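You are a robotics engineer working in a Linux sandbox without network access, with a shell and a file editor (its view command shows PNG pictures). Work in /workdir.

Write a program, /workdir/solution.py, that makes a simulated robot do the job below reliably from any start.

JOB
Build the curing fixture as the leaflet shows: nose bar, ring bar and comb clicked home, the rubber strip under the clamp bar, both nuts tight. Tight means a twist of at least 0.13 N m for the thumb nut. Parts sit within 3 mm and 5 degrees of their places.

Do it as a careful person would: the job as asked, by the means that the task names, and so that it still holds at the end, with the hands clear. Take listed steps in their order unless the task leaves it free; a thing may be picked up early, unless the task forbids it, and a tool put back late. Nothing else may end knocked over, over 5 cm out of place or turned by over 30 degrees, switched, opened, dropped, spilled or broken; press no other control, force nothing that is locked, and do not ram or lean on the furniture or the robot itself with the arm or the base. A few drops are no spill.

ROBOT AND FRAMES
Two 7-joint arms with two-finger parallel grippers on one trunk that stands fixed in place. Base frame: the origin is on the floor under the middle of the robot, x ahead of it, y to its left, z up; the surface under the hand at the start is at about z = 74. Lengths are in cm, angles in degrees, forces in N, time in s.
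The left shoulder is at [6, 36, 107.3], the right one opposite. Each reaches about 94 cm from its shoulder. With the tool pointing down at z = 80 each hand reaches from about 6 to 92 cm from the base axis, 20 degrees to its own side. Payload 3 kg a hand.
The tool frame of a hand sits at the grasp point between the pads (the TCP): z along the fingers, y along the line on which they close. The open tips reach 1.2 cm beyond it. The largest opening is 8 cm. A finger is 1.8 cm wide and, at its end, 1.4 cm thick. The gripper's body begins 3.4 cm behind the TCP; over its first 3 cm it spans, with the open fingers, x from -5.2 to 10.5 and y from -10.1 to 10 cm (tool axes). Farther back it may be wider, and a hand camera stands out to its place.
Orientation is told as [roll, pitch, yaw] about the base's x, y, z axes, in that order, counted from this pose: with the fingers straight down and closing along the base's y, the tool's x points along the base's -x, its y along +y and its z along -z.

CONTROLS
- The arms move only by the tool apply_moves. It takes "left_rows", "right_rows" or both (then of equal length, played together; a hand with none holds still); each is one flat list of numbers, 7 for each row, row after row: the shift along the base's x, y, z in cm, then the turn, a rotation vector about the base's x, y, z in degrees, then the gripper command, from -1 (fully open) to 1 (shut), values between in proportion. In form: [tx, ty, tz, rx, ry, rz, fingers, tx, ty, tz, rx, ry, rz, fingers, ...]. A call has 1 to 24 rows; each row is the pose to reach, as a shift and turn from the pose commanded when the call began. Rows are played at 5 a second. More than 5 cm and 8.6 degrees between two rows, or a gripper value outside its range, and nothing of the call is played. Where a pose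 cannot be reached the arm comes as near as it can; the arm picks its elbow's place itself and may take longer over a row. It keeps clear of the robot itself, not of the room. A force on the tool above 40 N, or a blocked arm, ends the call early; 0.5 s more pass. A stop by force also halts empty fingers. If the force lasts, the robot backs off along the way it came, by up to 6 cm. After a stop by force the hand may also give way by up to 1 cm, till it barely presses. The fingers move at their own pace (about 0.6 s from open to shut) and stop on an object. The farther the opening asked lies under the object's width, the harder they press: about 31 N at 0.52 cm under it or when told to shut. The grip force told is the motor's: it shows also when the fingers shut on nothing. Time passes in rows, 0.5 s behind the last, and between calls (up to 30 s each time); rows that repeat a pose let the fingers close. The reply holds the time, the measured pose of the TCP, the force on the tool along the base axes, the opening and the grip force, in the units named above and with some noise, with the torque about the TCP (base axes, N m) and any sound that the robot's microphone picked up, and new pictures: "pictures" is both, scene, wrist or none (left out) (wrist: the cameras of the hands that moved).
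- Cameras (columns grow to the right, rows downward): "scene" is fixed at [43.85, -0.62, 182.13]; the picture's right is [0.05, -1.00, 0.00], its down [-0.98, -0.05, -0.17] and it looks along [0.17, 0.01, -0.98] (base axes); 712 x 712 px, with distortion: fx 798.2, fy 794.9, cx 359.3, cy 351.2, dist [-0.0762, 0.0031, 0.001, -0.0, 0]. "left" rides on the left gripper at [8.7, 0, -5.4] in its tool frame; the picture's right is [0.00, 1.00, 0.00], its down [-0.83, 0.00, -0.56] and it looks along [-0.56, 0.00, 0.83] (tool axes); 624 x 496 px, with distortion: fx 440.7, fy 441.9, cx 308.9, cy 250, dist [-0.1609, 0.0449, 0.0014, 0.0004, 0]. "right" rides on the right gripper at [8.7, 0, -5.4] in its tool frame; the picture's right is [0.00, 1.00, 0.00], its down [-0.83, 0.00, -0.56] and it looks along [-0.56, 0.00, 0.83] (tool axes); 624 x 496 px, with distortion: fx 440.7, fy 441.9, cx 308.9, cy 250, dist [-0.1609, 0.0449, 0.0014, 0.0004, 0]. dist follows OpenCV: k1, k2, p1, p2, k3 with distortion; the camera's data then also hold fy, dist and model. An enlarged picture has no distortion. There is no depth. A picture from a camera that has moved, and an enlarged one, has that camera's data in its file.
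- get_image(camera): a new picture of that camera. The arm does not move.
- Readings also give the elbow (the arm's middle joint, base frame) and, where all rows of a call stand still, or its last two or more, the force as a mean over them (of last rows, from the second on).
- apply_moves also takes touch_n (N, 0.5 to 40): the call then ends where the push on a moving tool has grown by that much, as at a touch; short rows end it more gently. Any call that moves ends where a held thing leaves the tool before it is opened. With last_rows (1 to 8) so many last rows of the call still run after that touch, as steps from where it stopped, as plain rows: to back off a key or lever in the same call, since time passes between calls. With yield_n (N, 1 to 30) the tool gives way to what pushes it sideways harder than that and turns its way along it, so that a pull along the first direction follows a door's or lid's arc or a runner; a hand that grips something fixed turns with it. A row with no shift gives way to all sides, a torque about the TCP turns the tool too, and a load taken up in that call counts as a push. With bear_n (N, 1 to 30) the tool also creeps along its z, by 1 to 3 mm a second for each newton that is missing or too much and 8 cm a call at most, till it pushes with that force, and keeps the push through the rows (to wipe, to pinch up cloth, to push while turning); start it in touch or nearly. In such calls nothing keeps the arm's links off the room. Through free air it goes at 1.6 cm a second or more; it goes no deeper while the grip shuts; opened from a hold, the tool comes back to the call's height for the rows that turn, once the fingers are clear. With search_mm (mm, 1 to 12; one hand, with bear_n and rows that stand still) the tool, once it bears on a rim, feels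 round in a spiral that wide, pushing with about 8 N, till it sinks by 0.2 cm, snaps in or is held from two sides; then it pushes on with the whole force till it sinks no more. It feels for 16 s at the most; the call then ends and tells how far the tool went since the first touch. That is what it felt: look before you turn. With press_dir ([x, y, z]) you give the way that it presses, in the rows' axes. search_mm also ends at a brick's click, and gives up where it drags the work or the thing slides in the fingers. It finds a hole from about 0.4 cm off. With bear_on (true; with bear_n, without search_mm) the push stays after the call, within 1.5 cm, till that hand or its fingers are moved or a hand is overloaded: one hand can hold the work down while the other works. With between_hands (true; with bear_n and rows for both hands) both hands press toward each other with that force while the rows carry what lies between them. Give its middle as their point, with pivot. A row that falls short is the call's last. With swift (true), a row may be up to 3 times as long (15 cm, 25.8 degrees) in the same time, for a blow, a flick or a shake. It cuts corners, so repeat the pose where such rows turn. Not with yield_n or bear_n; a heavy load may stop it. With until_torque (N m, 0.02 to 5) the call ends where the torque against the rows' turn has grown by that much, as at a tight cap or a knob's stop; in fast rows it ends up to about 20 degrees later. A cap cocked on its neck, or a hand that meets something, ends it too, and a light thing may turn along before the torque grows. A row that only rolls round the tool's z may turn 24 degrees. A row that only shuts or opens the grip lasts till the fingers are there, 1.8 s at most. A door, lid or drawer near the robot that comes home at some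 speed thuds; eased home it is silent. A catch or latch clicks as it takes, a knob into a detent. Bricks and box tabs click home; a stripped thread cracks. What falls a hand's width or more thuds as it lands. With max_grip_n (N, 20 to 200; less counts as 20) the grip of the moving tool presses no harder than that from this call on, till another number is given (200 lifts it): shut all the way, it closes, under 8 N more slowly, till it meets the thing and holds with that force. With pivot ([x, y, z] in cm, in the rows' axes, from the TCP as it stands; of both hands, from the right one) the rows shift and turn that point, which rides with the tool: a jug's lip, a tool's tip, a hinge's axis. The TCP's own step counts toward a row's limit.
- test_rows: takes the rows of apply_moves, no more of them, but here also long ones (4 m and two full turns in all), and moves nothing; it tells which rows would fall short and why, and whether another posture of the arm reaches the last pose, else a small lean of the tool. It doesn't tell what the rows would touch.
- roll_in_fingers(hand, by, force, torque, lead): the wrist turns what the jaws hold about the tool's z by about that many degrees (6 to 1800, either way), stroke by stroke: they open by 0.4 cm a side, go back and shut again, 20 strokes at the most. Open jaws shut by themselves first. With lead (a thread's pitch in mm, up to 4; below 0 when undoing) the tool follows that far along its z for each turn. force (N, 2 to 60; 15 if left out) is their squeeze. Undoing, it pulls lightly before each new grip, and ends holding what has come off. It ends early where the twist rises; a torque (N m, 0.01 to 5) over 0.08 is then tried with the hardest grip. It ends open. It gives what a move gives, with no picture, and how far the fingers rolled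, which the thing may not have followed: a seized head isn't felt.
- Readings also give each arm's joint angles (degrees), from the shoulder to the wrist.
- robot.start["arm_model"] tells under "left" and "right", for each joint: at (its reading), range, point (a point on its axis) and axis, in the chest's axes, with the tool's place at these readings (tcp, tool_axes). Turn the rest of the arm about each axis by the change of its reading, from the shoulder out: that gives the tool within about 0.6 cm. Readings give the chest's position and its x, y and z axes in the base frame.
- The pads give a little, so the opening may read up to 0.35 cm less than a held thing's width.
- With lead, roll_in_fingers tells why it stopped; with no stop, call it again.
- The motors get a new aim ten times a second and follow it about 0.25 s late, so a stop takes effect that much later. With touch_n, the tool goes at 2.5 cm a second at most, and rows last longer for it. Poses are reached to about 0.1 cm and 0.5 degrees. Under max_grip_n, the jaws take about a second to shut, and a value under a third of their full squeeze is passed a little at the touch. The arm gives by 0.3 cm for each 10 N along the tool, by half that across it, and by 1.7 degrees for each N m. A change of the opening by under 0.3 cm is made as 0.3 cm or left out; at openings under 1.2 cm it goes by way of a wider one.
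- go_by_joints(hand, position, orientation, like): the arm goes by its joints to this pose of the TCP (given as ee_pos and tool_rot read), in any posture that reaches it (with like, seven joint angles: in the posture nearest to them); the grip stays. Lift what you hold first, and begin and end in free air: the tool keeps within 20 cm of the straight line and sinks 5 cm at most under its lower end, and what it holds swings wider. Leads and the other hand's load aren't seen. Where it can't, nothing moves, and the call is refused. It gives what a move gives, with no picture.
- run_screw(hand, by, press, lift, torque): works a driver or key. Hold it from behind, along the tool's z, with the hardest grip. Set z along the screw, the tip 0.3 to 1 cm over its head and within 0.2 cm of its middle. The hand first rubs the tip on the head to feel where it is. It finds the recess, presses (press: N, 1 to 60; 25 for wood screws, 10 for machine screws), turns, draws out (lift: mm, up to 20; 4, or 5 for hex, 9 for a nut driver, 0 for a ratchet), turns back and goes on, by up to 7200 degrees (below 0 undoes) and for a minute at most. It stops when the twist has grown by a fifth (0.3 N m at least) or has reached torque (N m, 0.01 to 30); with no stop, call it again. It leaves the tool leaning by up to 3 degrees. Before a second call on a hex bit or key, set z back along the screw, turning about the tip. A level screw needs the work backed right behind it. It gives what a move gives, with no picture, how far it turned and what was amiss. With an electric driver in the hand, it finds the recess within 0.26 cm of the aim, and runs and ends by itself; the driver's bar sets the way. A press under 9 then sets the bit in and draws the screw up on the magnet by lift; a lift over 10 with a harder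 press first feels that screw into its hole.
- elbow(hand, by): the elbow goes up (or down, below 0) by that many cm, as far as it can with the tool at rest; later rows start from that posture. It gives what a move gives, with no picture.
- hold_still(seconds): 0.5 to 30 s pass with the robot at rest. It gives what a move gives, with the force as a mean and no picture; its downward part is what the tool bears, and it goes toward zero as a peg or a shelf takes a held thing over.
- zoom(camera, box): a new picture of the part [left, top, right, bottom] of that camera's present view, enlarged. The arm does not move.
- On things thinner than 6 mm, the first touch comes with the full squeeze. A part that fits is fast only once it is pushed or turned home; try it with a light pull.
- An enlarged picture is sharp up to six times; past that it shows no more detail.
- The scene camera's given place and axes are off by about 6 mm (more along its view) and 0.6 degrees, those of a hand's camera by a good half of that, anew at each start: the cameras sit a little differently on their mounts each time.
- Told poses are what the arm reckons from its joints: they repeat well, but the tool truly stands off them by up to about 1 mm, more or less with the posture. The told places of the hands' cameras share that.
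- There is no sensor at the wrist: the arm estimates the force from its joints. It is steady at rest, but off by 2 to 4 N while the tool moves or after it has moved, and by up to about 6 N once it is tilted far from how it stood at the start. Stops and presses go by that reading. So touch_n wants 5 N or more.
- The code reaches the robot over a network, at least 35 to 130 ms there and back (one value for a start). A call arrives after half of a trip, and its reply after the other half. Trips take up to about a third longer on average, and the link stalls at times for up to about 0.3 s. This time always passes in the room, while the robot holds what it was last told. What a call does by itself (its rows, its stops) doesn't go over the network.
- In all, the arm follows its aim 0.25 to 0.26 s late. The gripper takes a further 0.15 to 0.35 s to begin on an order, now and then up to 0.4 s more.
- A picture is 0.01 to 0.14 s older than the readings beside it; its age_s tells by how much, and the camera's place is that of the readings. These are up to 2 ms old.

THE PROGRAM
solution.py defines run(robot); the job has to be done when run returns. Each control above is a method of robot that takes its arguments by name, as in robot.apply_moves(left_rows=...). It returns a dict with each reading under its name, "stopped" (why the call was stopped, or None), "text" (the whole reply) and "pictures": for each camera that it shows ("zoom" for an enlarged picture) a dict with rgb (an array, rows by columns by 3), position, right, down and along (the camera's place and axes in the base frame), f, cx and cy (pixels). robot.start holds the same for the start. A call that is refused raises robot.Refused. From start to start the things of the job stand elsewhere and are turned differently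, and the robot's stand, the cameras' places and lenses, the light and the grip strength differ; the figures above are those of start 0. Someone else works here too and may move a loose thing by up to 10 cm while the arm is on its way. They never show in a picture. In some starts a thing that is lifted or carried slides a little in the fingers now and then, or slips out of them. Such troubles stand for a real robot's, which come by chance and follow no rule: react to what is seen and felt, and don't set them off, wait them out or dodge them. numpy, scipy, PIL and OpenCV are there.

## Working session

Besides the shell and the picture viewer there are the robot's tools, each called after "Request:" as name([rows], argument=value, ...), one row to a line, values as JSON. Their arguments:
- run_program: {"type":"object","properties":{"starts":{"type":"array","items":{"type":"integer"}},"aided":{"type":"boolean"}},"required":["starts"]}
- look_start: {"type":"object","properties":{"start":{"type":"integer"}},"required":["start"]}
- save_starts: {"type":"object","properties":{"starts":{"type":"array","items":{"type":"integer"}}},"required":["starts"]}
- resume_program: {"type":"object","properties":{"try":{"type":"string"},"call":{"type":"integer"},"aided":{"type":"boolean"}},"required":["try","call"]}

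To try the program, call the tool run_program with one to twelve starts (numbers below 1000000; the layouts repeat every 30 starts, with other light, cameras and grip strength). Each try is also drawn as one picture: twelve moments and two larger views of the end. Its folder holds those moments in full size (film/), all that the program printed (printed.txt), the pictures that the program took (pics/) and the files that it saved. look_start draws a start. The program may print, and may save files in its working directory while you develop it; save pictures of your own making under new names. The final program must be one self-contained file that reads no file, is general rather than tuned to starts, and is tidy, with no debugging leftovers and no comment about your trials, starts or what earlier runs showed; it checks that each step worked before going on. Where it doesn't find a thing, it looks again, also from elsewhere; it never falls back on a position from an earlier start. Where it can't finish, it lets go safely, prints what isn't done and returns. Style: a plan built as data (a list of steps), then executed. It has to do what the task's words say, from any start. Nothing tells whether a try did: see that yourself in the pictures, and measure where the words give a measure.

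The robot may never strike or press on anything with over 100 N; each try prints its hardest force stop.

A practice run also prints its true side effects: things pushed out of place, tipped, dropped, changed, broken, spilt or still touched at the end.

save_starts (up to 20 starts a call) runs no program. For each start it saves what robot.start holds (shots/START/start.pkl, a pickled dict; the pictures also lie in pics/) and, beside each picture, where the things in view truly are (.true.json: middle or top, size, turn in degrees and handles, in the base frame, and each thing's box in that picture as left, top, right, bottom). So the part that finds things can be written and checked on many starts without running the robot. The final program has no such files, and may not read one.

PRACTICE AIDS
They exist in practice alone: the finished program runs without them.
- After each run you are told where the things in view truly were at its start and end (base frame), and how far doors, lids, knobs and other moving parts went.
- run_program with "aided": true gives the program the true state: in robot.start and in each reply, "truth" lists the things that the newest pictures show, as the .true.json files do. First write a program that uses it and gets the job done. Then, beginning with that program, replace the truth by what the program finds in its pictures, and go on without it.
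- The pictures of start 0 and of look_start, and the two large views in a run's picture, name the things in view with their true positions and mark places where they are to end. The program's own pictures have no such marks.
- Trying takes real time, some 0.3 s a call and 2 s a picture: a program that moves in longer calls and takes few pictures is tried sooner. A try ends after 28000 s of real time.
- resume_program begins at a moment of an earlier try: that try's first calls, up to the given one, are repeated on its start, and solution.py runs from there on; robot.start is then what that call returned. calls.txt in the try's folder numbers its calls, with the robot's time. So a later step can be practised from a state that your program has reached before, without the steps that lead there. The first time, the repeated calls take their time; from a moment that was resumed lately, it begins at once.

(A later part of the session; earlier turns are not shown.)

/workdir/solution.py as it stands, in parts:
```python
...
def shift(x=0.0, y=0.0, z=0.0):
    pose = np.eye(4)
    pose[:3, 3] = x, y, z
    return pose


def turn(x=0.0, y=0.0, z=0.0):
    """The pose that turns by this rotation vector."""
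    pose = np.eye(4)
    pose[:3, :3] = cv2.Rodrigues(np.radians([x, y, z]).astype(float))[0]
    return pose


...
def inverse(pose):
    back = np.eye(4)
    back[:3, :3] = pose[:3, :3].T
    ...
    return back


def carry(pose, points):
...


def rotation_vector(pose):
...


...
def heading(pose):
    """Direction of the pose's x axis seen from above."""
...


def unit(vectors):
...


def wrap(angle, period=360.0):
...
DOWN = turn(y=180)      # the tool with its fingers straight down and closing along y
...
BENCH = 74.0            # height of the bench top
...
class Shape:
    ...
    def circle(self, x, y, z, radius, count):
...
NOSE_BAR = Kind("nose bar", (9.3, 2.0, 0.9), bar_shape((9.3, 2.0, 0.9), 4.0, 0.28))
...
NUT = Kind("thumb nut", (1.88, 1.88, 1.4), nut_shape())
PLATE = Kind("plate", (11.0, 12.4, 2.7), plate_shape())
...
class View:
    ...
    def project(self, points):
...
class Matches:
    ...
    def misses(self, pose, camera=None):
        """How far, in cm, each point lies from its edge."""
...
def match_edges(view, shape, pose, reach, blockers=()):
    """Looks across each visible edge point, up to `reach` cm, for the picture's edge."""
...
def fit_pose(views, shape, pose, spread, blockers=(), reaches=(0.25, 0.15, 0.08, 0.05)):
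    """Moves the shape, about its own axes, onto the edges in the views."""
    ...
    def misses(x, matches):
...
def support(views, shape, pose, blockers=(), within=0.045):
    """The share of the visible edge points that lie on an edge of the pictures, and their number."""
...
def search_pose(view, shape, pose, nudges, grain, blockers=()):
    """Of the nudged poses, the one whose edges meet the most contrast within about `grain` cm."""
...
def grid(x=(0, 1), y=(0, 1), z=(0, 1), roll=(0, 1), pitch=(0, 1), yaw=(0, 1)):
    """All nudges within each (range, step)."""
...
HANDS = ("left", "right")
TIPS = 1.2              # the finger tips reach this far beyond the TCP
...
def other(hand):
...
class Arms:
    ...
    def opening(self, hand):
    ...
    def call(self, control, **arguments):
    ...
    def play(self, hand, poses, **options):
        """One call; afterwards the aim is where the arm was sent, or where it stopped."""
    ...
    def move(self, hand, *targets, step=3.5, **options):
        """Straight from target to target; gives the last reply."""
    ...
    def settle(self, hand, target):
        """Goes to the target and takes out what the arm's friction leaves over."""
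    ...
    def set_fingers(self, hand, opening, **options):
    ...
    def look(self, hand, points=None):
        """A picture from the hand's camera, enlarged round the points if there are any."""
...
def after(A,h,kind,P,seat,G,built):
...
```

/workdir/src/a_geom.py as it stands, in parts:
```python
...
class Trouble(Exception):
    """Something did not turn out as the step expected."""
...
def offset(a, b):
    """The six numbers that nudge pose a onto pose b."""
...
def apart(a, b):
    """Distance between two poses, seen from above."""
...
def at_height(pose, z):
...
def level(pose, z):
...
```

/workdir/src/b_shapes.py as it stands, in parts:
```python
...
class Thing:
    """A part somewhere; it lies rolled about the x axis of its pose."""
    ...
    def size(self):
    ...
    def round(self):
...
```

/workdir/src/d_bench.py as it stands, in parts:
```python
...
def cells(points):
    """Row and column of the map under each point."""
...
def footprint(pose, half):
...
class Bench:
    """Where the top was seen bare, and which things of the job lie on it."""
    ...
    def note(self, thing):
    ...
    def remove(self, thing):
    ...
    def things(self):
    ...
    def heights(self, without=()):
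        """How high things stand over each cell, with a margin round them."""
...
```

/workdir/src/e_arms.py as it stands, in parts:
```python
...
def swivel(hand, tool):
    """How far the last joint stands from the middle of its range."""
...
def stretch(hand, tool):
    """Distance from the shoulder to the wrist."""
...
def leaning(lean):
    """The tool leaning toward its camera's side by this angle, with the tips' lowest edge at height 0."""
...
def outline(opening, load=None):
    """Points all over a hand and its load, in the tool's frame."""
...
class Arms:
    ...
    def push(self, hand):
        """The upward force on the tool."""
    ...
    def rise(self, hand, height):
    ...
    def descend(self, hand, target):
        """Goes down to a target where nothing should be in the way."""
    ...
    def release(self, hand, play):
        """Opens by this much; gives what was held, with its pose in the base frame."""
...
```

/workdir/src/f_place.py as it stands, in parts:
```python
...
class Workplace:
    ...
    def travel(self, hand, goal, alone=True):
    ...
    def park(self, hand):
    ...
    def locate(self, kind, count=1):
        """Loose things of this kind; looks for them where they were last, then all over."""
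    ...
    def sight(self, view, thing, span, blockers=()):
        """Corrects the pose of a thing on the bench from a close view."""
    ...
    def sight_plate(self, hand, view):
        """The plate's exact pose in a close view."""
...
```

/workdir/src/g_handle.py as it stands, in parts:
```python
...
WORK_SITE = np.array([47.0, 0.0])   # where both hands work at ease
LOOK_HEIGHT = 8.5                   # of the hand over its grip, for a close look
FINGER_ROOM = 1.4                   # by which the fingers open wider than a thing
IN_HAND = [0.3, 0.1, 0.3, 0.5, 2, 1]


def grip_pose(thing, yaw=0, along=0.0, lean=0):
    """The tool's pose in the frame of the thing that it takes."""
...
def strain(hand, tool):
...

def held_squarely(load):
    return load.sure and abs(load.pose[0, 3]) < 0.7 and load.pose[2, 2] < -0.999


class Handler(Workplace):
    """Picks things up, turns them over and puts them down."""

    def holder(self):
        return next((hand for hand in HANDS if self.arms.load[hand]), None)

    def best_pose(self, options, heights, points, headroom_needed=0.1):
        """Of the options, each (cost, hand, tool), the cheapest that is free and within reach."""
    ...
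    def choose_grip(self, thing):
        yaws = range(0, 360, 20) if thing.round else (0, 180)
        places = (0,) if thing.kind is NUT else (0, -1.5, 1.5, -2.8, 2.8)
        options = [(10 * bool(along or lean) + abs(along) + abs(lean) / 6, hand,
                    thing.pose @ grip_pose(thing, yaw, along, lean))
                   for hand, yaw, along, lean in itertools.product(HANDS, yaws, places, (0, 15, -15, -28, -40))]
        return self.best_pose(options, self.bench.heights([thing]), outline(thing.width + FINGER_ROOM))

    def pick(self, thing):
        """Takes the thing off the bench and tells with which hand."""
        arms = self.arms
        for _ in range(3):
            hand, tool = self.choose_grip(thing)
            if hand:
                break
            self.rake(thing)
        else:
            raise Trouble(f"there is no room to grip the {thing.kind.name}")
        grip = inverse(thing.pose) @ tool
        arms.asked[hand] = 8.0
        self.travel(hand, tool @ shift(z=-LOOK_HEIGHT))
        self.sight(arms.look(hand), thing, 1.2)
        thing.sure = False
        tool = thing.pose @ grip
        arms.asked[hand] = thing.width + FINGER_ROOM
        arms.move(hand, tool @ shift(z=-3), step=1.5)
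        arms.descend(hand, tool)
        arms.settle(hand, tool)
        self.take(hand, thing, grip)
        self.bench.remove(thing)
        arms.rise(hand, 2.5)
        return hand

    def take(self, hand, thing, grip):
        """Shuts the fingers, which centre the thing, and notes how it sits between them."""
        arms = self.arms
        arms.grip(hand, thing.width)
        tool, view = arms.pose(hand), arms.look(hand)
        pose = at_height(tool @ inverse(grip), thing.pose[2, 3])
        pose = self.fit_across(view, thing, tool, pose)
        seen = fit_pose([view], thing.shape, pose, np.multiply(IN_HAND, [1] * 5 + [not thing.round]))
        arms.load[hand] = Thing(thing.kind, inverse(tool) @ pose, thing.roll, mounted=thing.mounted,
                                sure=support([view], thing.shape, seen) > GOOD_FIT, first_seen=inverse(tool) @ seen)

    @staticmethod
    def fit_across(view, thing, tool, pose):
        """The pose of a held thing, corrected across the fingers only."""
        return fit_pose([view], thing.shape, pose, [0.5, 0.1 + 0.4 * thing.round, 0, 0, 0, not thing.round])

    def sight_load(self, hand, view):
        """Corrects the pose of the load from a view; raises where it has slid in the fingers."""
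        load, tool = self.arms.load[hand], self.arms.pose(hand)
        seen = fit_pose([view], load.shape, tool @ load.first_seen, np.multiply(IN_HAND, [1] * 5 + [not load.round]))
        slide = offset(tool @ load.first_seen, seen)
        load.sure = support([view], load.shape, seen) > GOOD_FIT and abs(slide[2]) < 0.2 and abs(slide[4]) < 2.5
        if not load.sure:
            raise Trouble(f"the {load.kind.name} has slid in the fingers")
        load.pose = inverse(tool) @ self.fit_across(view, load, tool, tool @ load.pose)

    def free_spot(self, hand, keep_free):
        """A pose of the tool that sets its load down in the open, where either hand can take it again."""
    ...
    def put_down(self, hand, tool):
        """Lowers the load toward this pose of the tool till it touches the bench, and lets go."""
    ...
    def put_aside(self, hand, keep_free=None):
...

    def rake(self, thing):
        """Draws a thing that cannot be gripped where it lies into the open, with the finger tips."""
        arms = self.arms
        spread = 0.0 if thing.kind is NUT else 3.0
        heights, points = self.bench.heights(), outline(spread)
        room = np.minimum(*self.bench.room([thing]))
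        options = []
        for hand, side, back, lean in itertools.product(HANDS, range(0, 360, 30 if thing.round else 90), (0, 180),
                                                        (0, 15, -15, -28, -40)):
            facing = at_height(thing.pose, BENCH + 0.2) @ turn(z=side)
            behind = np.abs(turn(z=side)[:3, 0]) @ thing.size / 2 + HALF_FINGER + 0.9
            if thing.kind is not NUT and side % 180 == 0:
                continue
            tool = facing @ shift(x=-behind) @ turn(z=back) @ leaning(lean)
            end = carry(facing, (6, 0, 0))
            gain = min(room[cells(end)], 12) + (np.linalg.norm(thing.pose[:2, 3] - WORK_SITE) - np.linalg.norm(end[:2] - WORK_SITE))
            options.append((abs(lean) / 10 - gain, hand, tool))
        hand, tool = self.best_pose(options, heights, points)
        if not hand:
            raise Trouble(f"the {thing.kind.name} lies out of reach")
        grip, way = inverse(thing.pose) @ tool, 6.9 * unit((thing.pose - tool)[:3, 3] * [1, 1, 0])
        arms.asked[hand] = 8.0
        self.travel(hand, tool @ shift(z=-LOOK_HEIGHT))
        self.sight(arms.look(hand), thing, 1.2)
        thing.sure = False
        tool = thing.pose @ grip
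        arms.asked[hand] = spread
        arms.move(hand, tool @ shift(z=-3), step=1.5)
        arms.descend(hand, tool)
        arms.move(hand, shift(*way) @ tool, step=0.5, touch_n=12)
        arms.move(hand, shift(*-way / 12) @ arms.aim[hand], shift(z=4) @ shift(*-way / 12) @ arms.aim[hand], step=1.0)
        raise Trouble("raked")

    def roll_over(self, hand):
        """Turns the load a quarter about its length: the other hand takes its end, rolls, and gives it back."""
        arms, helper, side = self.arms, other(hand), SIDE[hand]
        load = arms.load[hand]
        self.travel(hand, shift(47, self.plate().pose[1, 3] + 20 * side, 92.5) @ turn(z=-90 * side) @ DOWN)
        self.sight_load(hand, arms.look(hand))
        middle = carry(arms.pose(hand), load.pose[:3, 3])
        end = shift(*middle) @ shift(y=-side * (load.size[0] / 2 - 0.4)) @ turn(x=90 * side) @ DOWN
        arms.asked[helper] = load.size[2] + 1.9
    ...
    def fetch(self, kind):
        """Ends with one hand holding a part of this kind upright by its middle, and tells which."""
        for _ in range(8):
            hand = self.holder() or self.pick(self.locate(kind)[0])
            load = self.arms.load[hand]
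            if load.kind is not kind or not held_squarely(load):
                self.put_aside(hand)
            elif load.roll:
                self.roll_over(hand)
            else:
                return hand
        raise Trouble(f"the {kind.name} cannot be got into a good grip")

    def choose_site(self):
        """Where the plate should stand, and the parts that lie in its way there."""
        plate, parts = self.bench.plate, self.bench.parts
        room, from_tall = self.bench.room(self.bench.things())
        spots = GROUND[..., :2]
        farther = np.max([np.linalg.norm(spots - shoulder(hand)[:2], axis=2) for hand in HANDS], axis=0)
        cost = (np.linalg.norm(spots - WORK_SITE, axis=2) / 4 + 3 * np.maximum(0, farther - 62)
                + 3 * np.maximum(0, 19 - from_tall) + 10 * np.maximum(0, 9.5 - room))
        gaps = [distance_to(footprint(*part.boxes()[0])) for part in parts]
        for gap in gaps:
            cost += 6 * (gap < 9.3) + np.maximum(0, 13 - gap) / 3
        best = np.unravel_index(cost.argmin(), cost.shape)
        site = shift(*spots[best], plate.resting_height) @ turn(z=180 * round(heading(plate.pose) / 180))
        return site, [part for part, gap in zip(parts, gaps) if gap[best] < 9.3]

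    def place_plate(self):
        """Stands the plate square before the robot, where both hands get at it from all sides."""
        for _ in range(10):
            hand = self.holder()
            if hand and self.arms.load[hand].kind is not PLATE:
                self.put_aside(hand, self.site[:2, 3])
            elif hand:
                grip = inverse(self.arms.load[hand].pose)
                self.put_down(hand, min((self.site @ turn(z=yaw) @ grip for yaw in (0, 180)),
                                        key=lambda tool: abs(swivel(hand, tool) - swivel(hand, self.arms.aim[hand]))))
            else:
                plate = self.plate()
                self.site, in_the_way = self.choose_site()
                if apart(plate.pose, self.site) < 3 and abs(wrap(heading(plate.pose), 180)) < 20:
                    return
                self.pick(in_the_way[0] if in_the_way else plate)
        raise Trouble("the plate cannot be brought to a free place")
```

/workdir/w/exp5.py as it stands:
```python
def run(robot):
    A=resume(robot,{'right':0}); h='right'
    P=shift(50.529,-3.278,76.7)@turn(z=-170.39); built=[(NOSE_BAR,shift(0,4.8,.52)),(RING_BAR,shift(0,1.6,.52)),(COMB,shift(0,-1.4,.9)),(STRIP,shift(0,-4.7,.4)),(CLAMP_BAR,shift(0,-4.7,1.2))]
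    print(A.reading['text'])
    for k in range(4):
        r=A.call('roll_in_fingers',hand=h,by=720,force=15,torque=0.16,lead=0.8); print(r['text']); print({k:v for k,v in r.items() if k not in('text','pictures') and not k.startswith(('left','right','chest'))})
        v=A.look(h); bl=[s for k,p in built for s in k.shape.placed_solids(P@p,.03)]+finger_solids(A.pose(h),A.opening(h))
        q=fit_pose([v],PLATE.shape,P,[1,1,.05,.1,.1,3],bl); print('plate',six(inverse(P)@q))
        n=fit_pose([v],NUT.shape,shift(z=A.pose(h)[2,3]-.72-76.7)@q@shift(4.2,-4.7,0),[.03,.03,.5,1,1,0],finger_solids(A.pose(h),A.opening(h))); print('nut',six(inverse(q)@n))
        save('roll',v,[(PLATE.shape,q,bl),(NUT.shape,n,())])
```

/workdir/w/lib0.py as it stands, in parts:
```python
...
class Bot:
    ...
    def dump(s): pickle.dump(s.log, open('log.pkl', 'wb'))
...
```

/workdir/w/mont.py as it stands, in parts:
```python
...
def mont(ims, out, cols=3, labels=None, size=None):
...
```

```bash
cd /workdir && python3 - <<'E'
p='/workdir/src/g_handle.py'; s=open(p).read()
a=s.index('    def pick(self, thing):'); b=s.index('    def take(self')
s=s[:a]+'''    def approach(self, hand, thing, tool, opening):
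        """Has a close look at the thing and goes down to the tool's pose beside it; gives that in the thing's frame."""
        arms = self.arms
        if thing.round:
            thing.pose = shift(*thing.pose[:3, 3]) @ turn(z=heading(tool @ DOWN))
        grip = inverse(thing.pose) @ tool
        arms.asked[hand] = 8.0
        self.travel(hand, tool @ shift(z=-LOOK_HEIGHT))
        self.sight(arms.look(hand), thing, 1.2)
        thing.sure = False
        arms.asked[hand] = opening
        arms.move(hand, thing.pose @ grip @ shift(z=-3), step=1.5)
        arms.descend(hand, thing.pose @ grip)
        arms.settle(hand, thing.pose @ grip)
        return grip

    def pick(self, thing):
        """Takes the thing off the bench, or else draws it to where that can be done."""
        hand, tool = self.choose_grip(thing)
        if not hand:
            return self.rake(thing)
        self.take(hand, thing, self.approach(hand, thing, tool, thing.width + FINGER_ROOM))
        self.bench.remove(thing)
        self.arms.rise(hand, 2.5)

'''+s[b:]
s=s.replace('''        pose = self.fit_across(view, thing, tool, pose)
        seen = fit_pose([view], thing.shape, pose, np.multiply(IN_HAND, [1] * 5 + [not thing.round]))
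''','''        pose = fit_across(view, thing, pose)
        seen = fit_freely(view, thing, pose)
''')
a=s.index('    @staticmethod'); b=s.index('    def sight_load')
s=s[:a]+s[b:]
s=s.replace('''fit_pose([view], load.shape, tool @ load.first_seen, np.multiply(IN_HAND, [1] * 5 + [not load.round]))''','fit_freely(view, load, tool @ load.first_seen)')
s=s.replace('self.fit_across(view, load, tool, tool @ load.pose)','fit_across(view, load, tool @ load.pose)')
s=s.replace('IN_HAND = [0.3, 0.1, 0.3, 0.5, 2, 1]\n','')
s=s.replace('''def held_squarely''','''def fit_across(view, load, pose):
    """The pose of a held thing, corrected at its height only."""
    return fit_pose([view], load.shape, pose, [0.5, 0.1, 0, 0, 0, not load.round])


def fit_freely(view, load, pose):
    return fit_pose([view], load.shape, pose, [0.3, 0.1, 0.3, 0.5, 2, not load.round])


def held_squarely''')
a=s.index('    def rake(self'); b=s.index('    def roll_over')
s=s[:a]+'''    def rake(self, thing):
        """Draws a thing that cannot be gripped where it lies into the open, with the finger tips."""
        arms = self.arms
        spread = 0.0 if thing.kind is NUT else 3.0
        room = np.minimum(self.bench.room([thing])[0], 12)
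        options = []
        for side in range(0, 360, 30) if thing.round else (90, 270):
            facing = at_height(thing.pose, BENCH + 0.2) @ turn(z=side)
            end = carry(facing, (RAKE_WAY, 0, 0))
            cost = np.linalg.norm(end[:2] - WORK_SITE) - room[cells(end)]
            behind = facing @ shift(x=-thing.size[1] / 2 - HALF_FINGER - 0.9)
            options += [(cost + abs(lean) / 10, hand, behind @ turn(z=yaw) @ leaning(lean))
                        for hand, yaw, lean in itertools.product(HANDS, (0, 180), LEANS)]
        hand, tool = self.best_pose(options, self.bench.heights(), outline(spread))
        if not hand:
            raise Trouble(f"the {thing.kind.name} lies out of reach")
        self.approach(hand, thing, tool, spread)
        way = unit((thing.pose[:3, 3] - carry(arms.aim[hand], (0, 0, TIPS))) * [1, 1, 0])
        arms.move(hand, shift(*way * (RAKE_WAY + 0.9)) @ arms.aim[hand], step=0.5, touch_n=12)
        arms.move(hand, shift(*-0.5 * way) @ arms.aim[hand])
        arms.rise(hand, 4)
        thing.pose = shift(*way * RAKE_WAY) @ thing.pose

'''+s[b:]
s=s.replace('(0, 15, -15, -28, -40))]\n        return self.best_pose(options, self.bench.heights([thing])','LEANS)]\n        return self.best_pose(options, self.bench.heights([thing])')
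s=s.replace('''FINGER_ROOM = 1.4 ''','''LEANS = (0, 15, -15, -28, -40)      # of the tool, toward its camera
RAKE_WAY = 6.0
FINGER_ROOM = 1.4 ''')
a=s.index('        for _ in range(8):\n            hand = self.holder() or'); b=s.index('        raise Trouble(f"the {kind.name} cannot be got')
s=s[:a]+'''        for _ in range(12):
            hand = self.holder()
            load = hand and self.arms.load[hand]
            if not load:
                self.pick(self.locate(kind)[0])
            elif load.kind is not kind or not held_squarely(load):
                self.put_aside(hand)
            elif load.roll:
                self.roll_over(hand)
            else:
                return hand
'''+s[b:]
a=s.index('    def place_plate')
s=s[:a]+'''    def place_plate(self):
        """Stands the plate square before the robot, where both hands get at it from all sides."""
        for _ in range(16):
            hand = self.holder()
            load = hand and self.arms.load[hand]
            if not load:
                for kind in KINDS:
                    self.locate(kind, kind.count)
                plate = self.plate()
                self.site, in_the_way = self.choose_site()
                if apart(plate.pose, self.site) < 3 and abs(wrap(heading(plate.pose), 180)) < 20:
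                    return
                self.pick((in_the_way + [plate])[0])
            elif load.kind is PLATE:
                tools = [self.site @ turn(z=yaw) @ inverse(load.pose) for yaw in (0, 180)]
                self.put_down(hand, min(tools, key=lambda tool: strain(hand, tool)))
            else:
                self.put_aside(hand, self.site[:2, 3])
        raise Trouble("the plate cannot be brought to a free place")


'''
s=s.replace("site = shift(*spots[best], plate.resting_height) @ turn(z=180 * round(heading(plate.pose) / 180))","site = shift(*spots[best], plate.resting_height)")
s=s.replace('''    def holder(self):''','''    site = shift(*WORK_SITE)    # where the plate is to stand

    def holder(self):''')
open(p,'w').write(s)
E
cat > src/h_job.py <<'E'
# ---------------------------------------------------------------- the job

CLICK_FORCE = 33.0      # the most that a part is pressed with
TIGHT_TORQUE = 0.24     # well over what the job asks, and under what the fingers can pass on
ATTEMPTS = 8


class Job(Handler):
    """The steps of the leaflet."""

    def over_seat(self, seat, foot, grip, hands=HANDS):
        """The hand, and the tool's pose on the plate, for a part at this height over its seat."""
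        plate = self.plate()
        if seat.kind is NUT:
            toward_middle = np.degrees(np.arctan2(seat.y, seat.x))
            yaws = [toward_middle + swing for swing in (0, -30, 30, -60, 60, -90, 90)]
        else:
            yaws = [0, 180]
        options = [(k / 4 * (seat.kind is NUT), hand, plate.pose @ seat.pose(foot) @ turn(z=yaw) @ grip)
                   for hand in hands for k, yaw in enumerate(yaws)]
        _, hand, tool = min(options, key=lambda option: option[0] + strain(*option[1:]))
        return hand, inverse(plate.pose) @ tool

    def mount(self, seat):
        """Lays a part onto its pins or studs, or into its pocket."""
        arms = self.arms
        hand = self.fetch(seat.kind)
        load = arms.load[hand]
        _, tool = self.over_seat(seat, seat.laid, inverse(load.pose), [hand])
        part, mouth = tool @ load.pose, seat.mouth - seat.laid
        self.travel(hand, self.plate().pose @ shift(z=mouth + 0.9) @ tool)
        for height in (0.9, 0.25):
            view = arms.look(hand)
            self.sight_load(hand, view)
            goal = self.sight_plate(hand, view) @ part @ inverse(load.pose)
            arms.settle(hand, shift(z=mouth + 0.25) @ goal)
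        self.lower(hand, goal, mouth)
        arms.release(hand, 0.4)
        arms.rise(hand, 3)
        self.inspect(hand, seat, seat.laid)
        self.bench.mounted.append((seat.kind.shape, seat.pose(seat.foot)))

    def lower(self, hand, goal, mouth):
        """Lets the load sink to the goal under a light push, feeling for the way in if it sits on the rim."""
        arms, searched = self.arms, False
        for _ in range(6):
            before = arms.pose(hand)[2, 3] - goal[2, 3]
            arms.play(hand, [arms.aim[hand]] * int(5 + 4 * before), bear_n=10)
            left = arms.pose(hand)[2, 3] - goal[2, 3]
            if left > min(0.25, mouth / 2) and before - left < 0.1 and not searched:
                arms.play(hand, [arms.aim[hand]] * 3, bear_n=10, search_mm=3)
                left, searched = arms.pose(hand)[2, 3] - goal[2, 3], True
            if left < min(0.25, mouth / 2):
                arms.rise(hand, 0.02 * max(0, arms.push(hand)))
                return
        raise Trouble(f"the {arms.load[hand].kind.name} does not go in")

    def inspect(self, hand, seat, foot):
        """Checks from above that a part sits at its seat; gives the height of its foot."""
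        arms = self.arms
        _, tool = self.over_seat(seat, foot, shift(z=6) @ DOWN, [hand])
        arms.asked[hand] = 8.0
        self.travel(hand, self.plate().pose @ tool)
        view = arms.look(hand)
        plate = self.sight_plate(hand, view)
        expected = plate @ seat.pose(foot)
        seen = fit_pose([view], seat.kind.shape, expected, [0.1, 0.1, 0.1, 0.5, 1, seat.kind is not NUT])
        miss = offset(expected, seen)
        if support([view], seat.kind.shape, seen) < GOOD_FIT or np.abs(miss[:3]).max() > 0.25:
            raise Trouble(f"the {seat.kind.name} does not sit at its place")

    def click(self, seat):
        """Presses on a part with the shut fingers, harder by degrees, till it is heard to snap in."""
        arms = self.arms
        hand, tool = self.over_seat(seat, seat.foot, shift(z=seat.kind.size[2] / 2) @ leaning(0))
        self.travel(hand, self.plate().pose @ shift(z=4) @ tool)
        top = self.sight_plate(hand, arms.look(hand)) @ tool
        arms.asked[hand], clicks = 0.0, arms.clicks
        arms.move(hand, shift(z=1.2) @ top, step=0.7)
        arms.move(hand, shift(z=-0.5) @ top, step=0.3)
        for _ in range(14):
            if arms.clicks > clicks or arms.push(hand) > CLICK_FORCE:
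                break
            arms.rise(hand, -0.12)
        arms.rise(hand, 4)
        if arms.clicks == clicks:
            raise Trouble(f"the {seat.kind.name} has not clicked")

    def nut_height(self, hand, seat):
        """Looks at a nut on its stud; gives the plate's pose and the height of the nut's foot."""
        view = self.arms.look(hand)
        plate = self.sight_plate(hand, view)
        pose = search_pose(view, NUT.shape, plate @ seat.pose((seat.foot + seat.laid) / 2), grid(z=(0.4, 0.04)), 0.05)
        pose = fit_pose([view], NUT.shape, pose, [0.01, 0.01, 0.3, 0.1, 0.1, 0], reaches=(0.08, 0.05))
        if support([view], NUT.shape, pose) < GOOD_FIT:
            raise Trouble("the thumb nut is not on its stud")
        return plate, (inverse(plate) @ pose)[2, 3] - NUT.size[2] / 2

    def run_down(self, seat):
        """Spins a nut down its stud till it nearly bears on the clamp bar."""
        arms = self.arms
        for _ in range(6):
            grip = grip_pose(Thing(NUT, np.eye(4)))
            hand, tool = self.over_seat(seat, seat.foot, grip)
            arms.asked[hand] = 8.0
            self.travel(hand, self.plate().pose @ shift(z=4) @ tool)
            plate, foot = self.nut_height(hand, seat)
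            if foot < seat.foot + 0.06:
                return
            tool = plate @ shift(z=foot - seat.foot) @ tool
            arms.asked[hand] = NUT.size[1] + 0.9
            arms.move(hand, shift(z=2) @ tool, step=0.7)
            arms.descend(hand, tool)
            arms.settle(hand, tool)
            turns = min((foot - seat.foot - 0.02) / THREAD_PITCH, 5)
            reply = arms.call("roll_in_fingers", hand=hand, by=360 * turns, force=15, torque=0.1, lead=10 * THREAD_PITCH)
            arms.aim[hand], arms.asked[hand] = arms.pose(hand), arms.opening(hand)
            arms.rise(hand, 3)
            if reply["stopped"] and foot - reply["fingers rolled"] / 360 * THREAD_PITCH < seat.foot + 0.1:
                return
        raise Trouble("the thumb nut does not run down")

    def tighten(self, seat):
        """One hand holds the plate down by the nose bar while the other twists the nut."""
        arms, plate = self.arms, self.plate()
        nut = seat.pose(seat.foot)
        rest = shift(-0.7 * seat.x, NOSE_SEAT.y, NOSE_SEAT.foot + NOSE_BAR.size[2])
        yaw = np.degrees(np.arctan2(*(rest - nut)[1::-1, 3]))
        grip = nut @ grip_pose(Thing(NUT, np.eye(4)), yaw)
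        press = rest @ turn(z=yaw + 180) @ leaning(30)
        hand = "left" if (plate.pose @ (nut - rest))[1, 3] > 0 else "right"
        helper = other(hand)
        arms.asked[hand], arms.asked[helper] = 8.0, 0.0
        self.travel(hand, plate.pose @ shift(z=4) @ grip)
        self.travel(helper, plate.pose @ shift(z=4) @ press, alone=False)
        try:
            pose, _ = self.nut_height(hand, seat)
            arms.move(helper, pose @ shift(z=0.3) @ press, step=1.0)
            arms.play(helper, [arms.aim[helper]] * 6, bear_n=12, bear_on=True, press_dir=[0, 0, -1])
            pose, _ = self.nut_height(hand, seat)
            arms.asked[hand] = NUT.size[1] + 0.9
            arms.move(hand, pose @ shift(z=2) @ grip, step=0.7)
            arms.descend(hand, pose @ grip)
            self.twist(hand, pose @ grip @ turn(z=-20))
        finally:
            arms.set_fingers(hand, NUT.size[1] + 0.9)
            arms.rise(hand, 5)
            arms.rise(helper, 5)
            self.park(helper)

    def twist(self, hand, start):
        """Stroke by stroke, till the twist has reached its mark three times running."""
        arms, stops = self.arms, 0
        for _ in range(24):
            arms.settle(hand, start)
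            arms.grip(hand, NUT.size[1])
            reply = arms.play(hand, [start @ turn(z=angle) for angle in range(2, 42, 2)], until_torque=TIGHT_TORQUE)
            stops = stops + 1 if reply["stopped"] else 0
            if stops == 3:
                return
            arms.set_fingers(hand, NUT.size[1] + 0.9)
        raise Trouble("the thumb nut does not get tight")

    def clear_hands(self):
        for hand in HANDS:
            self.park(hand)

    def recover(self):
        """Lets go of what is not meant to be held, lifts the hands and doubts the plate's place."""
        arms = self.arms
        for hand in HANDS:
            if arms.load[hand] and arms.opening(hand) < 0.4:
                lost = arms.release(hand, 0.6)
                lost.pose, lost.sure = level(lost.pose, lost.resting_height), False
                self.bench.note(lost)
            if not arms.load[hand] and arms.asked[hand] < arms.opening(hand) - 0.3:
                arms.set_fingers(hand, arms.opening(hand) + 0.6)
            arms.aim[hand] = arms.pose(hand)
            if arms.aim[hand][2, 3] < BENCH + 10:
                arms.rise(hand, 5)
        for hand in sorted(HANDS, key=lambda hand: arms.aim[hand][2, 2], reverse=True):
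            self.park(hand)
        if self.bench.plate:
            self.bench.plate.sure = False

    def carry_out(self, action, arguments):
        """Tries a step till it has worked; gives the last trouble if it has not."""
        trouble = None
        for _ in range(ATTEMPTS):
            try:
                if trouble:
                    self.recover()
                action(self, *arguments)
                return None
            except (Trouble, self.arms.robot.Refused) as error:
                trouble = error
                print(f"  {trouble}")
        return trouble

    def leave_safely(self):
        self.recover()
        while hand := self.holder():
            self.put_down(hand, self.free_spot(hand, self.site[:2, 3]))
        self.clear_hands()


PLAN = [
    ("find the plate and the parts", Job.survey),
    ("stand the plate where both hands reach it", Job.place_plate),
    ("check the left camera against the plate", Job.calibrate, "left"),
    ("check the right camera against the plate", Job.calibrate, "right"),
    ("lay the nose bar on its pins", Job.mount, NOSE_SEAT),
    ("click the nose bar home", Job.click, NOSE_SEAT),
    ("lay the ring bar on its pins", Job.mount, RING_SEAT),
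    ("click the ring bar home", Job.click, RING_SEAT),
    ("stand the comb in its pocket", Job.mount, COMB_SEAT),
    ("click the comb home", Job.click, COMB_SEAT),
    ("lay the rubber strip over the studs", Job.mount, STRIP_SEAT),
    ("lay the clamp bar on the strip", Job.mount, CLAMP_SEAT),
    ("set the first nut on its stud", Job.mount, NUT_SEATS[0]),
    ("run the first nut down", Job.run_down, NUT_SEATS[0]),
    ("set the second nut on its stud", Job.mount, NUT_SEATS[1]),
    ("run the second nut down", Job.run_down, NUT_SEATS[1]),
    ("tighten the first nut", Job.tighten, NUT_SEATS[0]),
    ("tighten the second nut", Job.tighten, NUT_SEATS[1]),
    ("try the first nut again", Job.tighten, NUT_SEATS[0]),
    ("take the hands clear", Job.clear_hands),
]


def run(robot):
    job = Job(robot)
    for number, (name, action, *arguments) in enumerate(PLAN):
        print(name)
        trouble = job.carry_out(action, arguments)
        if trouble:
            job.carry_out(Job.leave_safely, ())
            print(f"Stopped: {trouble}. Not done: " + "; ".join(step[0] for step in PLAN[number:]))
            return
    print("The fixture is built.")
E
cat > w/dev.py <<'E'

# ---- development only
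import pickle, time as _time, traceback
np.set_printoptions(precision=2, suppress=True, linewidth=190)
def six(p): return np.r_[p[:3,3],rotation_vector(p)]
def xyh(p): return f"({p[0,3]:.2f},{p[1,3]:.2f},{p[2,3]:.2f} h{heading(p):.1f})"
def overlay(v,items,scale=1.0,within=0.045):
    im=cv2.resize(v.rgb,None,fx=scale,fy=scale,interpolation=cv2.INTER_CUBIC)
    for s,pose,bl in items:
        m=match_edges(v,s,pose,within,bl)
        if m:
            u=v.project(carry(pose,m.points)); ok=m.found&(np.abs(m.misses(pose))<np.maximum(within,1/m.scale))
            for a,o in zip(u,ok): cv2.circle(im,tuple(int(round(((k+.5)*scale-.5)*16)) for k in a),14,(0,255,255) if o else (255,0,0),-1,cv2.LINE_AA,4)
    return im
_n=[0]; _J=[None]; _calls=[0]
def save(tag,v,items):
    _n[0]+=1; cv2.imwrite(f'o{_n[0]:03d}_{tag}.jpg',overlay(v,items)[...,::-1]); return f'o{_n[0]:03d}'
def log(*a): print(f"    [{_J[0].arms.reading['time']:.0f}s #{_calls[0]}]",*a)
def wrapm(cls,name,after=None,before=None):
    f=getattr(cls,name)
    def g(self,*a,**k):
        c=before(self,*a,**k) if before else None
        r=None
        try:
            r=f(self,*a,**k); return r
        finally:
            if after: after(self,r,c,*a,**k)
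    setattr(cls,name,g)
def _init(self,r,c,robot): _J[0]=self
wrapm(Workplace,'__init__',_init)
def _call(self,r,c,control,**k):
    _calls[0]+=1
    if r and (r.get('stopped') or r.get('heard') or 'bear_n' in k or control=='roll_in_fingers'):
        h=k.get('hand') or ('left' if 'left_rows' in k else 'right')
        log(control,h,{a:b for a,b in k.items() if not a.endswith('rows')},'pos',r.get(h+'_ee_pos'),'F',r.get(h+'_force'),'w',r.get(h+'_width'),r.get('fingers rolled') or '',r.get('heard') or '',(r.get('stopped') or '')[:90])
wrapm(Arms,'call',_call)
_fit_resting=fit_resting
def _sight(self,r,c,view,thing,span,blockers=()):
    log('sight',thing.kind.name,thing.roll,f'{thing.score:.2f}',xyh(thing.pose),'moved',offset(c,thing.pose)[[0,1,5]],save(thing.kind.name.split()[0],view,[(thing.shape,thing.pose,blockers)]))
wrapm(Workplace,'sight',_sight,lambda s,view,thing,*a:thing.pose.copy())
def _note(self,r,c,thing): log('note',thing.kind.name,thing.roll,f'{thing.score:.2f}',xyh(thing.pose),thing.sure)
wrapm(Bench,'note',_note)
def _take(self,r,c,hand,thing,grip):
    l=self.arms.load[hand]
    if l: log('take',hand,l.kind.name,'w',self.arms.opening(hand),'pose',six(DOWN@l.pose),'seen-pose',offset(l.pose,l.first_seen),l.sure)
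wrapm(Handler,'take',_take)
def _sl(self,r,c,hand,view):
    l=self.arms.load[hand]; t=self.arms.pose(hand); seen=fit_freely(view,l,t@l.first_seen)
    log('load',l.kind.name,'slide',offset(t@l.first_seen,seen),f'{support([view],l.shape,seen):.2f}','corr',offset(c,l.pose)[[0,1,5]],save('load',view,[(l.shape,seen,())]))
wrapm(Handler,'sight_load',_sl,lambda s,hand,view:s.arms.load[hand].pose.copy())
wrapm(Workplace,'calibrate',lambda s,r,c,hand:log('mount',hand,six(s.arms.mount[hand]),xyh(s.bench.plate.pose)))
wrapm(Handler,'choose_grip',lambda s,r,c,thing:log('grip',thing.kind.name,r and r[0],r and r[0] and (six(inverse(thing.pose)@r[1]@DOWN),round(swivel(*r)),round(stretch(*r),1))))
wrapm(Handler,'choose_site',lambda s,r,c:r and log('site',xyh(r[0]),[p.kind.name for p in r[1]]))
wrapm(Handler,'put_down',None,lambda s,hand,tool:log('put_down',hand,s.arms.load[hand].kind.name,xyh(tool)))
wrapm(Job,'lower',lambda s,r,c,hand,goal,mouth:log('lowered to',offset(goal,s.arms.pose(hand))),lambda s,hand,goal,mouth:log('lower',hand,xyh(goal),'mouth',round(mouth,2)))
wrapm(Job,'nut_height',lambda s,r,c,hand,seat:log('nut foot',r and round(r[1],3)))
def _dump(self,r,c,action,arguments):
    b=self.bench
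    pickle.dump(dict(seen=np.packbits(b.seen),bare=np.packbits(b.bare),own=b.own_tint,things=[(t.kind.name,t.pose,t.roll,t.sure) for t in b.things()],mount=self.arms.mount,asked=self.arms.asked,calls=_calls[0]),open(f'state{_calls[0]:04d}.pkl','wb'))
    log('step ended',r or '')
wrapm(Job,'carry_out',_dump)
PLAN=[(n,getattr(Job,a.__name__),*r) for n,a,*r in PLAN]
E
sed -i 's/^    setattr(cls,name,g)/    g.__name__=name; setattr(cls,name,g)/' w/dev.py
cat > w/build.sh <<'E'
#!/bin/bash
# usage: build.sh [extra files]
cd /workdir; cat src/*.py "$@" > solution.py; python3 -m py_compile solution.py && wc -l solution.py
E
chmod +x w/build.sh; echo 'PLAN=PLAN[:1]' > w/only_survey.py; w/build.sh w/dev.py w/only_survey.py; python3 -m pyflakes solution.py 2>&1 | head
```

```text
1597 solution.py
python3.13: No module named pyflakes
```

Request:
run_program(starts=[3,7])

```text
start 3: the program ran to its end; ended at 35 s after 25 calls; force stops 0; side effects: none; picture: runs/016_start3/film.png
truly, at the start (base frame, cm): fixture plate middle [65.6, -0.8, 76.6], turned 103.0 degrees; rubber strip middle [43.9, 7.8, 74.4], turned 62.0 degrees; clamp bar middle [63.3, 16.4, 74.4], turned 81.0 degrees; slotted nose bar middle [55.1, -29.3, 74.4], turned -75.0 degrees; brass ring bar middle [50.6, -2.3, 74.4], turned 13.0 degrees; cord comb middle [41.9, -10.0, 74.5], turned 134.0 degrees; thumb nut middle [56.0, -15.6, 74.7], turned 85.0 degrees; thumb nut middle [59.5, -10.4, 74.7], turned 15.0 degrees; leaflet middle [89.1, -9.5, 87.3], turned -101.0 degrees; blue connector middle [64.0, 38.0, 77.2], turned -90.0 degrees; beige connector middle [64.0, 41.2, 77.2], turned -90.0 degrees; blue connector middle [64.0, 44.4, 77.2], turned -90.0 degrees; teal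 connector middle [64.0, 47.6, 77.2], turned -90.0 degrees; connector rack middle [64.0, 46.0, 74.8], turned -90.0 degrees
truly, at the end (base frame, cm): fixture plate middle [65.6, -0.8, 76.6], turned 103.0 degrees; clamp bar middle [63.3, 16.4, 74.4], turned 81.0 degrees; slotted nose bar middle [55.1, -29.3, 74.4], turned -75.0 degrees; brass ring bar middle [50.6, -2.3, 74.4], turned 13.0 degrees; thumb nut middle [56.0, -15.6, 74.7], turned 85.0 degrees; thumb nut middle [59.5, -10.4, 74.7], turned 15.0 degrees; leaflet middle [89.1, -9.5, 87.3], turned -101.0 degrees; blue connector middle [64.0, 38.0, 77.2], turned -90.0 degrees; connector rack middle [64.0, 46.0, 74.8], turned -90.0 degrees
find the plate and the parts
    [6s #4] note rubber strip 0 0.95 (43.74,7.70,74.40 h61.8) True
    [6s #5] note ring bar 0 1.00 (50.45,-2.55,74.45 h13.1) True
    [6s #6] note thumb nut 0 0.89 (59.36,-10.73,74.70 h90.0) True
    [6s #7] note clamp bar 0 1.00 (63.34,16.31,74.40 h80.2) True
    [14s #13] note plate 0 0.76 (65.42,-0.81,76.70 h103.3) True
    [23s #17] note comb 90 0.95 (42.20,-10.04,74.55 h133.0) True
    [27s #20] note nose bar 0 0.98 (55.39,-29.58,74.45 h104.7) True
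    [27s #21] note thumb nut 0 0.93 (56.57,-15.90,74.70 h90.0) True
    [35s #25] step ended 
The fixture is built.

start 7: the program ran to its end; ended at 36 s after 24 calls; force stops 0; side effects: none; picture: runs/016_start7/film.png
truly, at the start (base frame, cm): fixture plate middle [60.4, 2.3, 76.6], turned 178.0 degrees; rubber strip middle [62.6, 31.0, 74.4], turned 21.0 degrees; clamp bar middle [46.1, 10.4, 74.4], turned -14.0 degrees; slotted nose bar middle [56.9, -25.1, 74.4], turned 115.0 degrees; brass ring bar middle [69.2, 13.7, 74.4], turned -102.0 degrees; cord comb middle [38.0, 2.1, 74.5], turned -37.0 degrees; thumb nut middle [58.1, -13.7, 74.7], turned 147.0 degrees; thumb nut middle [52.0, -11.3, 74.7], turned -93.0 degrees; blue connector middle [59.0, 48.0, 77.2], turned -90.0 degrees; beige connector middle [59.0, 51.2, 77.2], turned -90.0 degrees; blue connector middle [59.0, 54.4, 77.2], turned -90.0 degrees; connector rack middle [59.0, 56.0, 74.8], turned -90.0 degrees; holder knob middle [68.5, 60.0, 75.4], turned -90.0 degrees; leaflet middle [85.4, 1.2, 87.3], turned -95.0 degrees
truly, at the end (base frame, cm): fixture plate middle [60.4, 2.3, 76.6], turned 178.0 degrees; rubber strip middle [62.6, 31.0, 74.4], turned 21.0 degrees; clamp bar middle [46.1, 10.4, 74.4], turned -14.0 degrees; slotted nose bar middle [56.9, -25.1, 74.4], turned 115.0 degrees; brass ring bar middle [69.2, 13.7, 74.4], turned -102.0 degrees; cord comb middle [38.0, 2.1, 74.5], turned -37.0 degrees; thumb nut middle [58.1, -13.7, 74.7], turned 147.0 degrees; thumb nut middle [52.0, -11.3, 74.7], turned -93.0 degrees; leaflet middle [85.4, 1.2, 87.3], turned -95.0 degrees; blue connector middle [59.0, 48.0, 77.2], turned -90.0 degrees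; connector rack middle [59.0, 56.0, 74.8], turned -90.0 degrees
find the plate and the parts
    [5s #4] note comb -90 0.75 (37.49,1.91,74.55 h142.5) True
    [5s #5] note clamp bar 0 0.96 (45.69,10.12,74.40 h165.4) True
    [5s #6] note rubber strip 0 0.83 (62.24,30.46,74.40 h20.2) True
    [11s #9] note ring bar 0 0.97 (68.69,13.42,74.45 h77.1) True
    [14s #12] note thumb nut 0 0.91 (57.67,-13.79,74.70 h90.0) True
    [23s #16] note plate 0 0.90 (60.49,2.59,76.70 h177.8) True
    [23s #17] note thumb nut 0 0.94 (51.99,-11.15,74.70 h-180.0) True
    [28s #20] note nose bar 0 0.93 (56.91,-24.85,74.45 h114.6) True
    [36s #24] step ended 
The fixture is built.
```

```bash
cd /workdir && python3 - <<'E'
p='w/dev.py'; s=open(p).read()
s=s.replace('''def log(*a): print(f"    [{_J[0].arms.reading['time']:.0f}s #{_calls[0]}]",*a)''','''_log=open('log.txt','w'); _print=print
def log(*a): _print(f"  [{_J[0].arms.reading['time']:.0f}s #{_calls[0]}]",*a,file=_log,flush=True)
def print(*a):
    _print(*a,file=_log,flush=True)
    if str(a[0]).startswith((' ','Stopped','The fix')): _print(f"[{_J[0].arms.reading['time']:.0f}s #{_calls[0]}]",*a)''')
open(p,'w').write(s)
E
cat >> w/lib.py <<'E'

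def load_bench(f):
    d=pickle.load(open(f,'rb')); b=Bench(); n=MAP_SIZE[0]*MAP_SIZE[1]
    b.seen=np.unpackbits(d['seen'])[:n].reshape(MAP_SIZE).astype(bool); b.bare=np.unpackbits(d['bare'])[:n].reshape(MAP_SIZE).astype(bool); b.own_tint=d['own']
    K={k.name:k for k in KINDS}
    for name,pose,roll,sure in d['things']:
        t=Thing(K[name],pose,roll,sure=sure,mounted=b.mounted if name=='plate' else [])
        if name=='plate': b.plate=t
        else: b.parts.append(t)
    return b,d
def draw_bench(b,marks=()):
    h=b.heights()-BENCH; im=np.zeros(MAP_SIZE+(3,),np.uint8); im[b.seen]=(90,90,90); im[b.bare]=(60,130,60)
    im[h>.1]=(im[h>.1]*.5+np.c_[np.clip(h[h>.1]*20+60,0,127),np.clip(h[h>.1]*4,0,127),h[h>.1]*0]).astype(np.uint8)
    for p in marks: im[footprint(p,PLATE.size/np.float64(2))&~footprint(p,np.array(PLATE.size)/2-.4)]=255
    return im[::-1,::-1].copy()
E
cat > w/maps.py <<'E'
from lib import *
ims=[];names=[]
for r in sys.argv[1:]:
    for d in sorted(glob.glob(f'/workdir/runs/{r}*')):
        fs=sorted(glob.glob(d+'/state*.pkl'))
        if not fs: continue
        b,_=load_bench(fs[0]); J=Handler.__new__(Handler); J.bench=b
        t=time.time(); site,way=J.choose_site(); t1=time.time()-t
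        out=[]
        for th in b.things():
            h,tool=J.choose_grip(th)
            if h is None: out.append(th.kind.name+':NONE')
            else:
                g=inverse(th.pose)@tool; lean=np.degrees(np.arcsin(-tool[2,0])); al=carry(g,(0,0,TIPS))[0]
                if abs(lean)>1 or abs(al)>.1: out.append(f'{th.kind.name}:{h[0]} lean{lean:.0f} al{al:.1f}')
        print(d.split('/')[-1],'site',site[:2,3],[p.kind.name for p in way],out,f'{t1:.2f}s {time.time()-t:.1f}s')
        ims.append(draw_bench(b,[site])); names.append(d.split('_')[-1])
mont(ims,'/workdir/w/a.png',min(len(ims),5),names,size=660 if len(ims)<3 else 396)
E
cat w/mont.py; cd w && OMP_NUM_THREADS=1 python3 maps.py 016; ./build.sh w/dev.py
```

```text
import sys, pickle, numpy as np, cv2
from PIL import Image
def mont(ims, out, cols=3, labels=None, size=None):
    if size: ims=[cv2.resize(i,(size,int(i.shape[0]*size/i.shape[1])),interpolation=cv2.INTER_AREA) for i in ims]
    w=max(i.shape[1] for i in ims); h=max(i.shape[0] for i in ims); rows=(len(ims)+cols-1)//cols
    W=np.zeros((rows*h,cols*w,3),np.uint8)
    for k,i in enumerate(ims):
        i=np.ascontiguousarray(i).copy()
        if i.ndim==2: i=np.dstack([i]*3)
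        if labels: cv2.putText(i,str(labels[k]),(4,16),0,0.55,(255,255,0),2)
        W[k//cols*h:k//cols*h+i.shape[0],k%cols*w:k%cols*w+i.shape[1]]=i
    Image.fromarray(W).save(out)
016_start3 site [52.4  2.2] ['ring bar'] [] 0.25s 1.2s
016_start7 site [56.   0.4] [] ['ring bar:NONE'] 0.16s 1.3s
1600 solution.py
```

View /workdir/w/a.png

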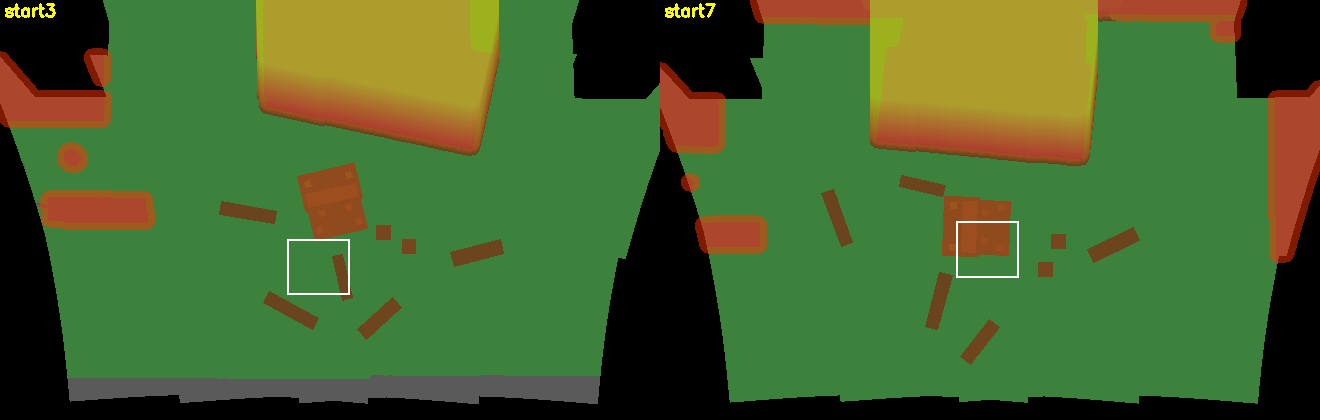

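Request:
run_program(starts=[3])

```text
start 3: the program ran to its end; ended at 304 s after 211 calls; force stops 0; side effects: cf comb is still touched; picture: runs/017_start3/film.png
truly, at the start (base frame, cm): fixture plate middle [65.6, -0.8, 76.6], turned 103.0 degrees; rubber strip middle [43.9, 7.8, 74.4], turned 62.0 degrees; clamp bar middle [63.3, 16.4, 74.4], turned 81.0 degrees; slotted nose bar middle [55.1, -29.3, 74.4], turned -75.0 degrees; brass ring bar middle [50.6, -2.3, 74.4], turned 13.0 degrees; cord comb middle [41.9, -10.0, 74.5], turned 134.0 degrees; thumb nut middle [56.0, -15.6, 74.7], turned 85.0 degrees; thumb nut middle [59.5, -10.4, 74.7], turned 15.0 degrees; leaflet middle [89.1, -9.5, 87.3], turned -101.0 degrees; blue connector middle [64.0, 38.0, 77.2], turned -90.0 degrees; beige connector middle [64.0, 41.2, 77.2], turned -90.0 degrees; blue connector middle [64.0, 44.4, 77.2], turned -90.0 degrees; teal connector middle [64.0, 47.6, 77.2], turned -90.0 degrees; connector rack middle [64.0, 46.0, 74.8], turned -90.0 degrees
truly, at the end (base frame, cm): fixture plate middle [52.2, 1.7, 76.6], turned -180.0 degrees; rubber strip middle [38.8, 6.2, 74.4], turned 48.0 degrees; clamp bar middle [63.3, 16.4, 74.4], turned 81.0 degrees; slotted nose bar middle [52.2, -3.1, 77.3], turned -180.0 degrees; brass ring bar middle [52.2, 0.1, 77.2], turned -180.0 degrees; cord comb middle [46.9, 21.4, 91.7], turned 90.0 degrees; thumb nut middle [56.0, -15.6, 74.7], turned 85.0 degrees; thumb nut middle [59.5, -10.4, 74.7], turned 15.0 degrees; blue connector middle [64.0, 38.0, 77.2], turned -90.0 degrees; connector rack middle [64.0, 46.0, 74.8], turned -90.0 degrees
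[276s #181]   the right hand does not get where it was sent
[278s #183]   the right hand does not get where it was sent
[280s #185]   the right hand does not get where it was sent
[282s #187]   the right hand does not get where it was sent
[284s #189]   the right hand does not get where it was sent
[286s #191]   the right hand does not get where it was sent
[287s #193]   the right hand does not get where it was sent
[289s #195]   the right hand does not get where it was sent
[291s #197]   the right hand does not get where it was sent
[293s #199]   the right hand does not get where it was sent
[295s #201]   the right hand does not get where it was sent
[297s #203]   the right hand does not get where it was sent
[298s #205]   the right hand does not get where it was sent
[300s #207]   the right hand does not get where it was sent
[302s #209]   the right hand does not get where it was sent
[304s #211]   the right hand does not get where it was sent
[304s #211] Stopped: the right hand does not get where it was sent. Not done: stand the comb in its pocket; click the comb home; lay the rubber strip over the studs; lay the clamp bar on the strip; set the first nut on its stud; run the first nut down; set the second nut on its stud; run the second nut down; tighten the first nut; tighten the second nut; try the first nut again; take the hands clear
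```

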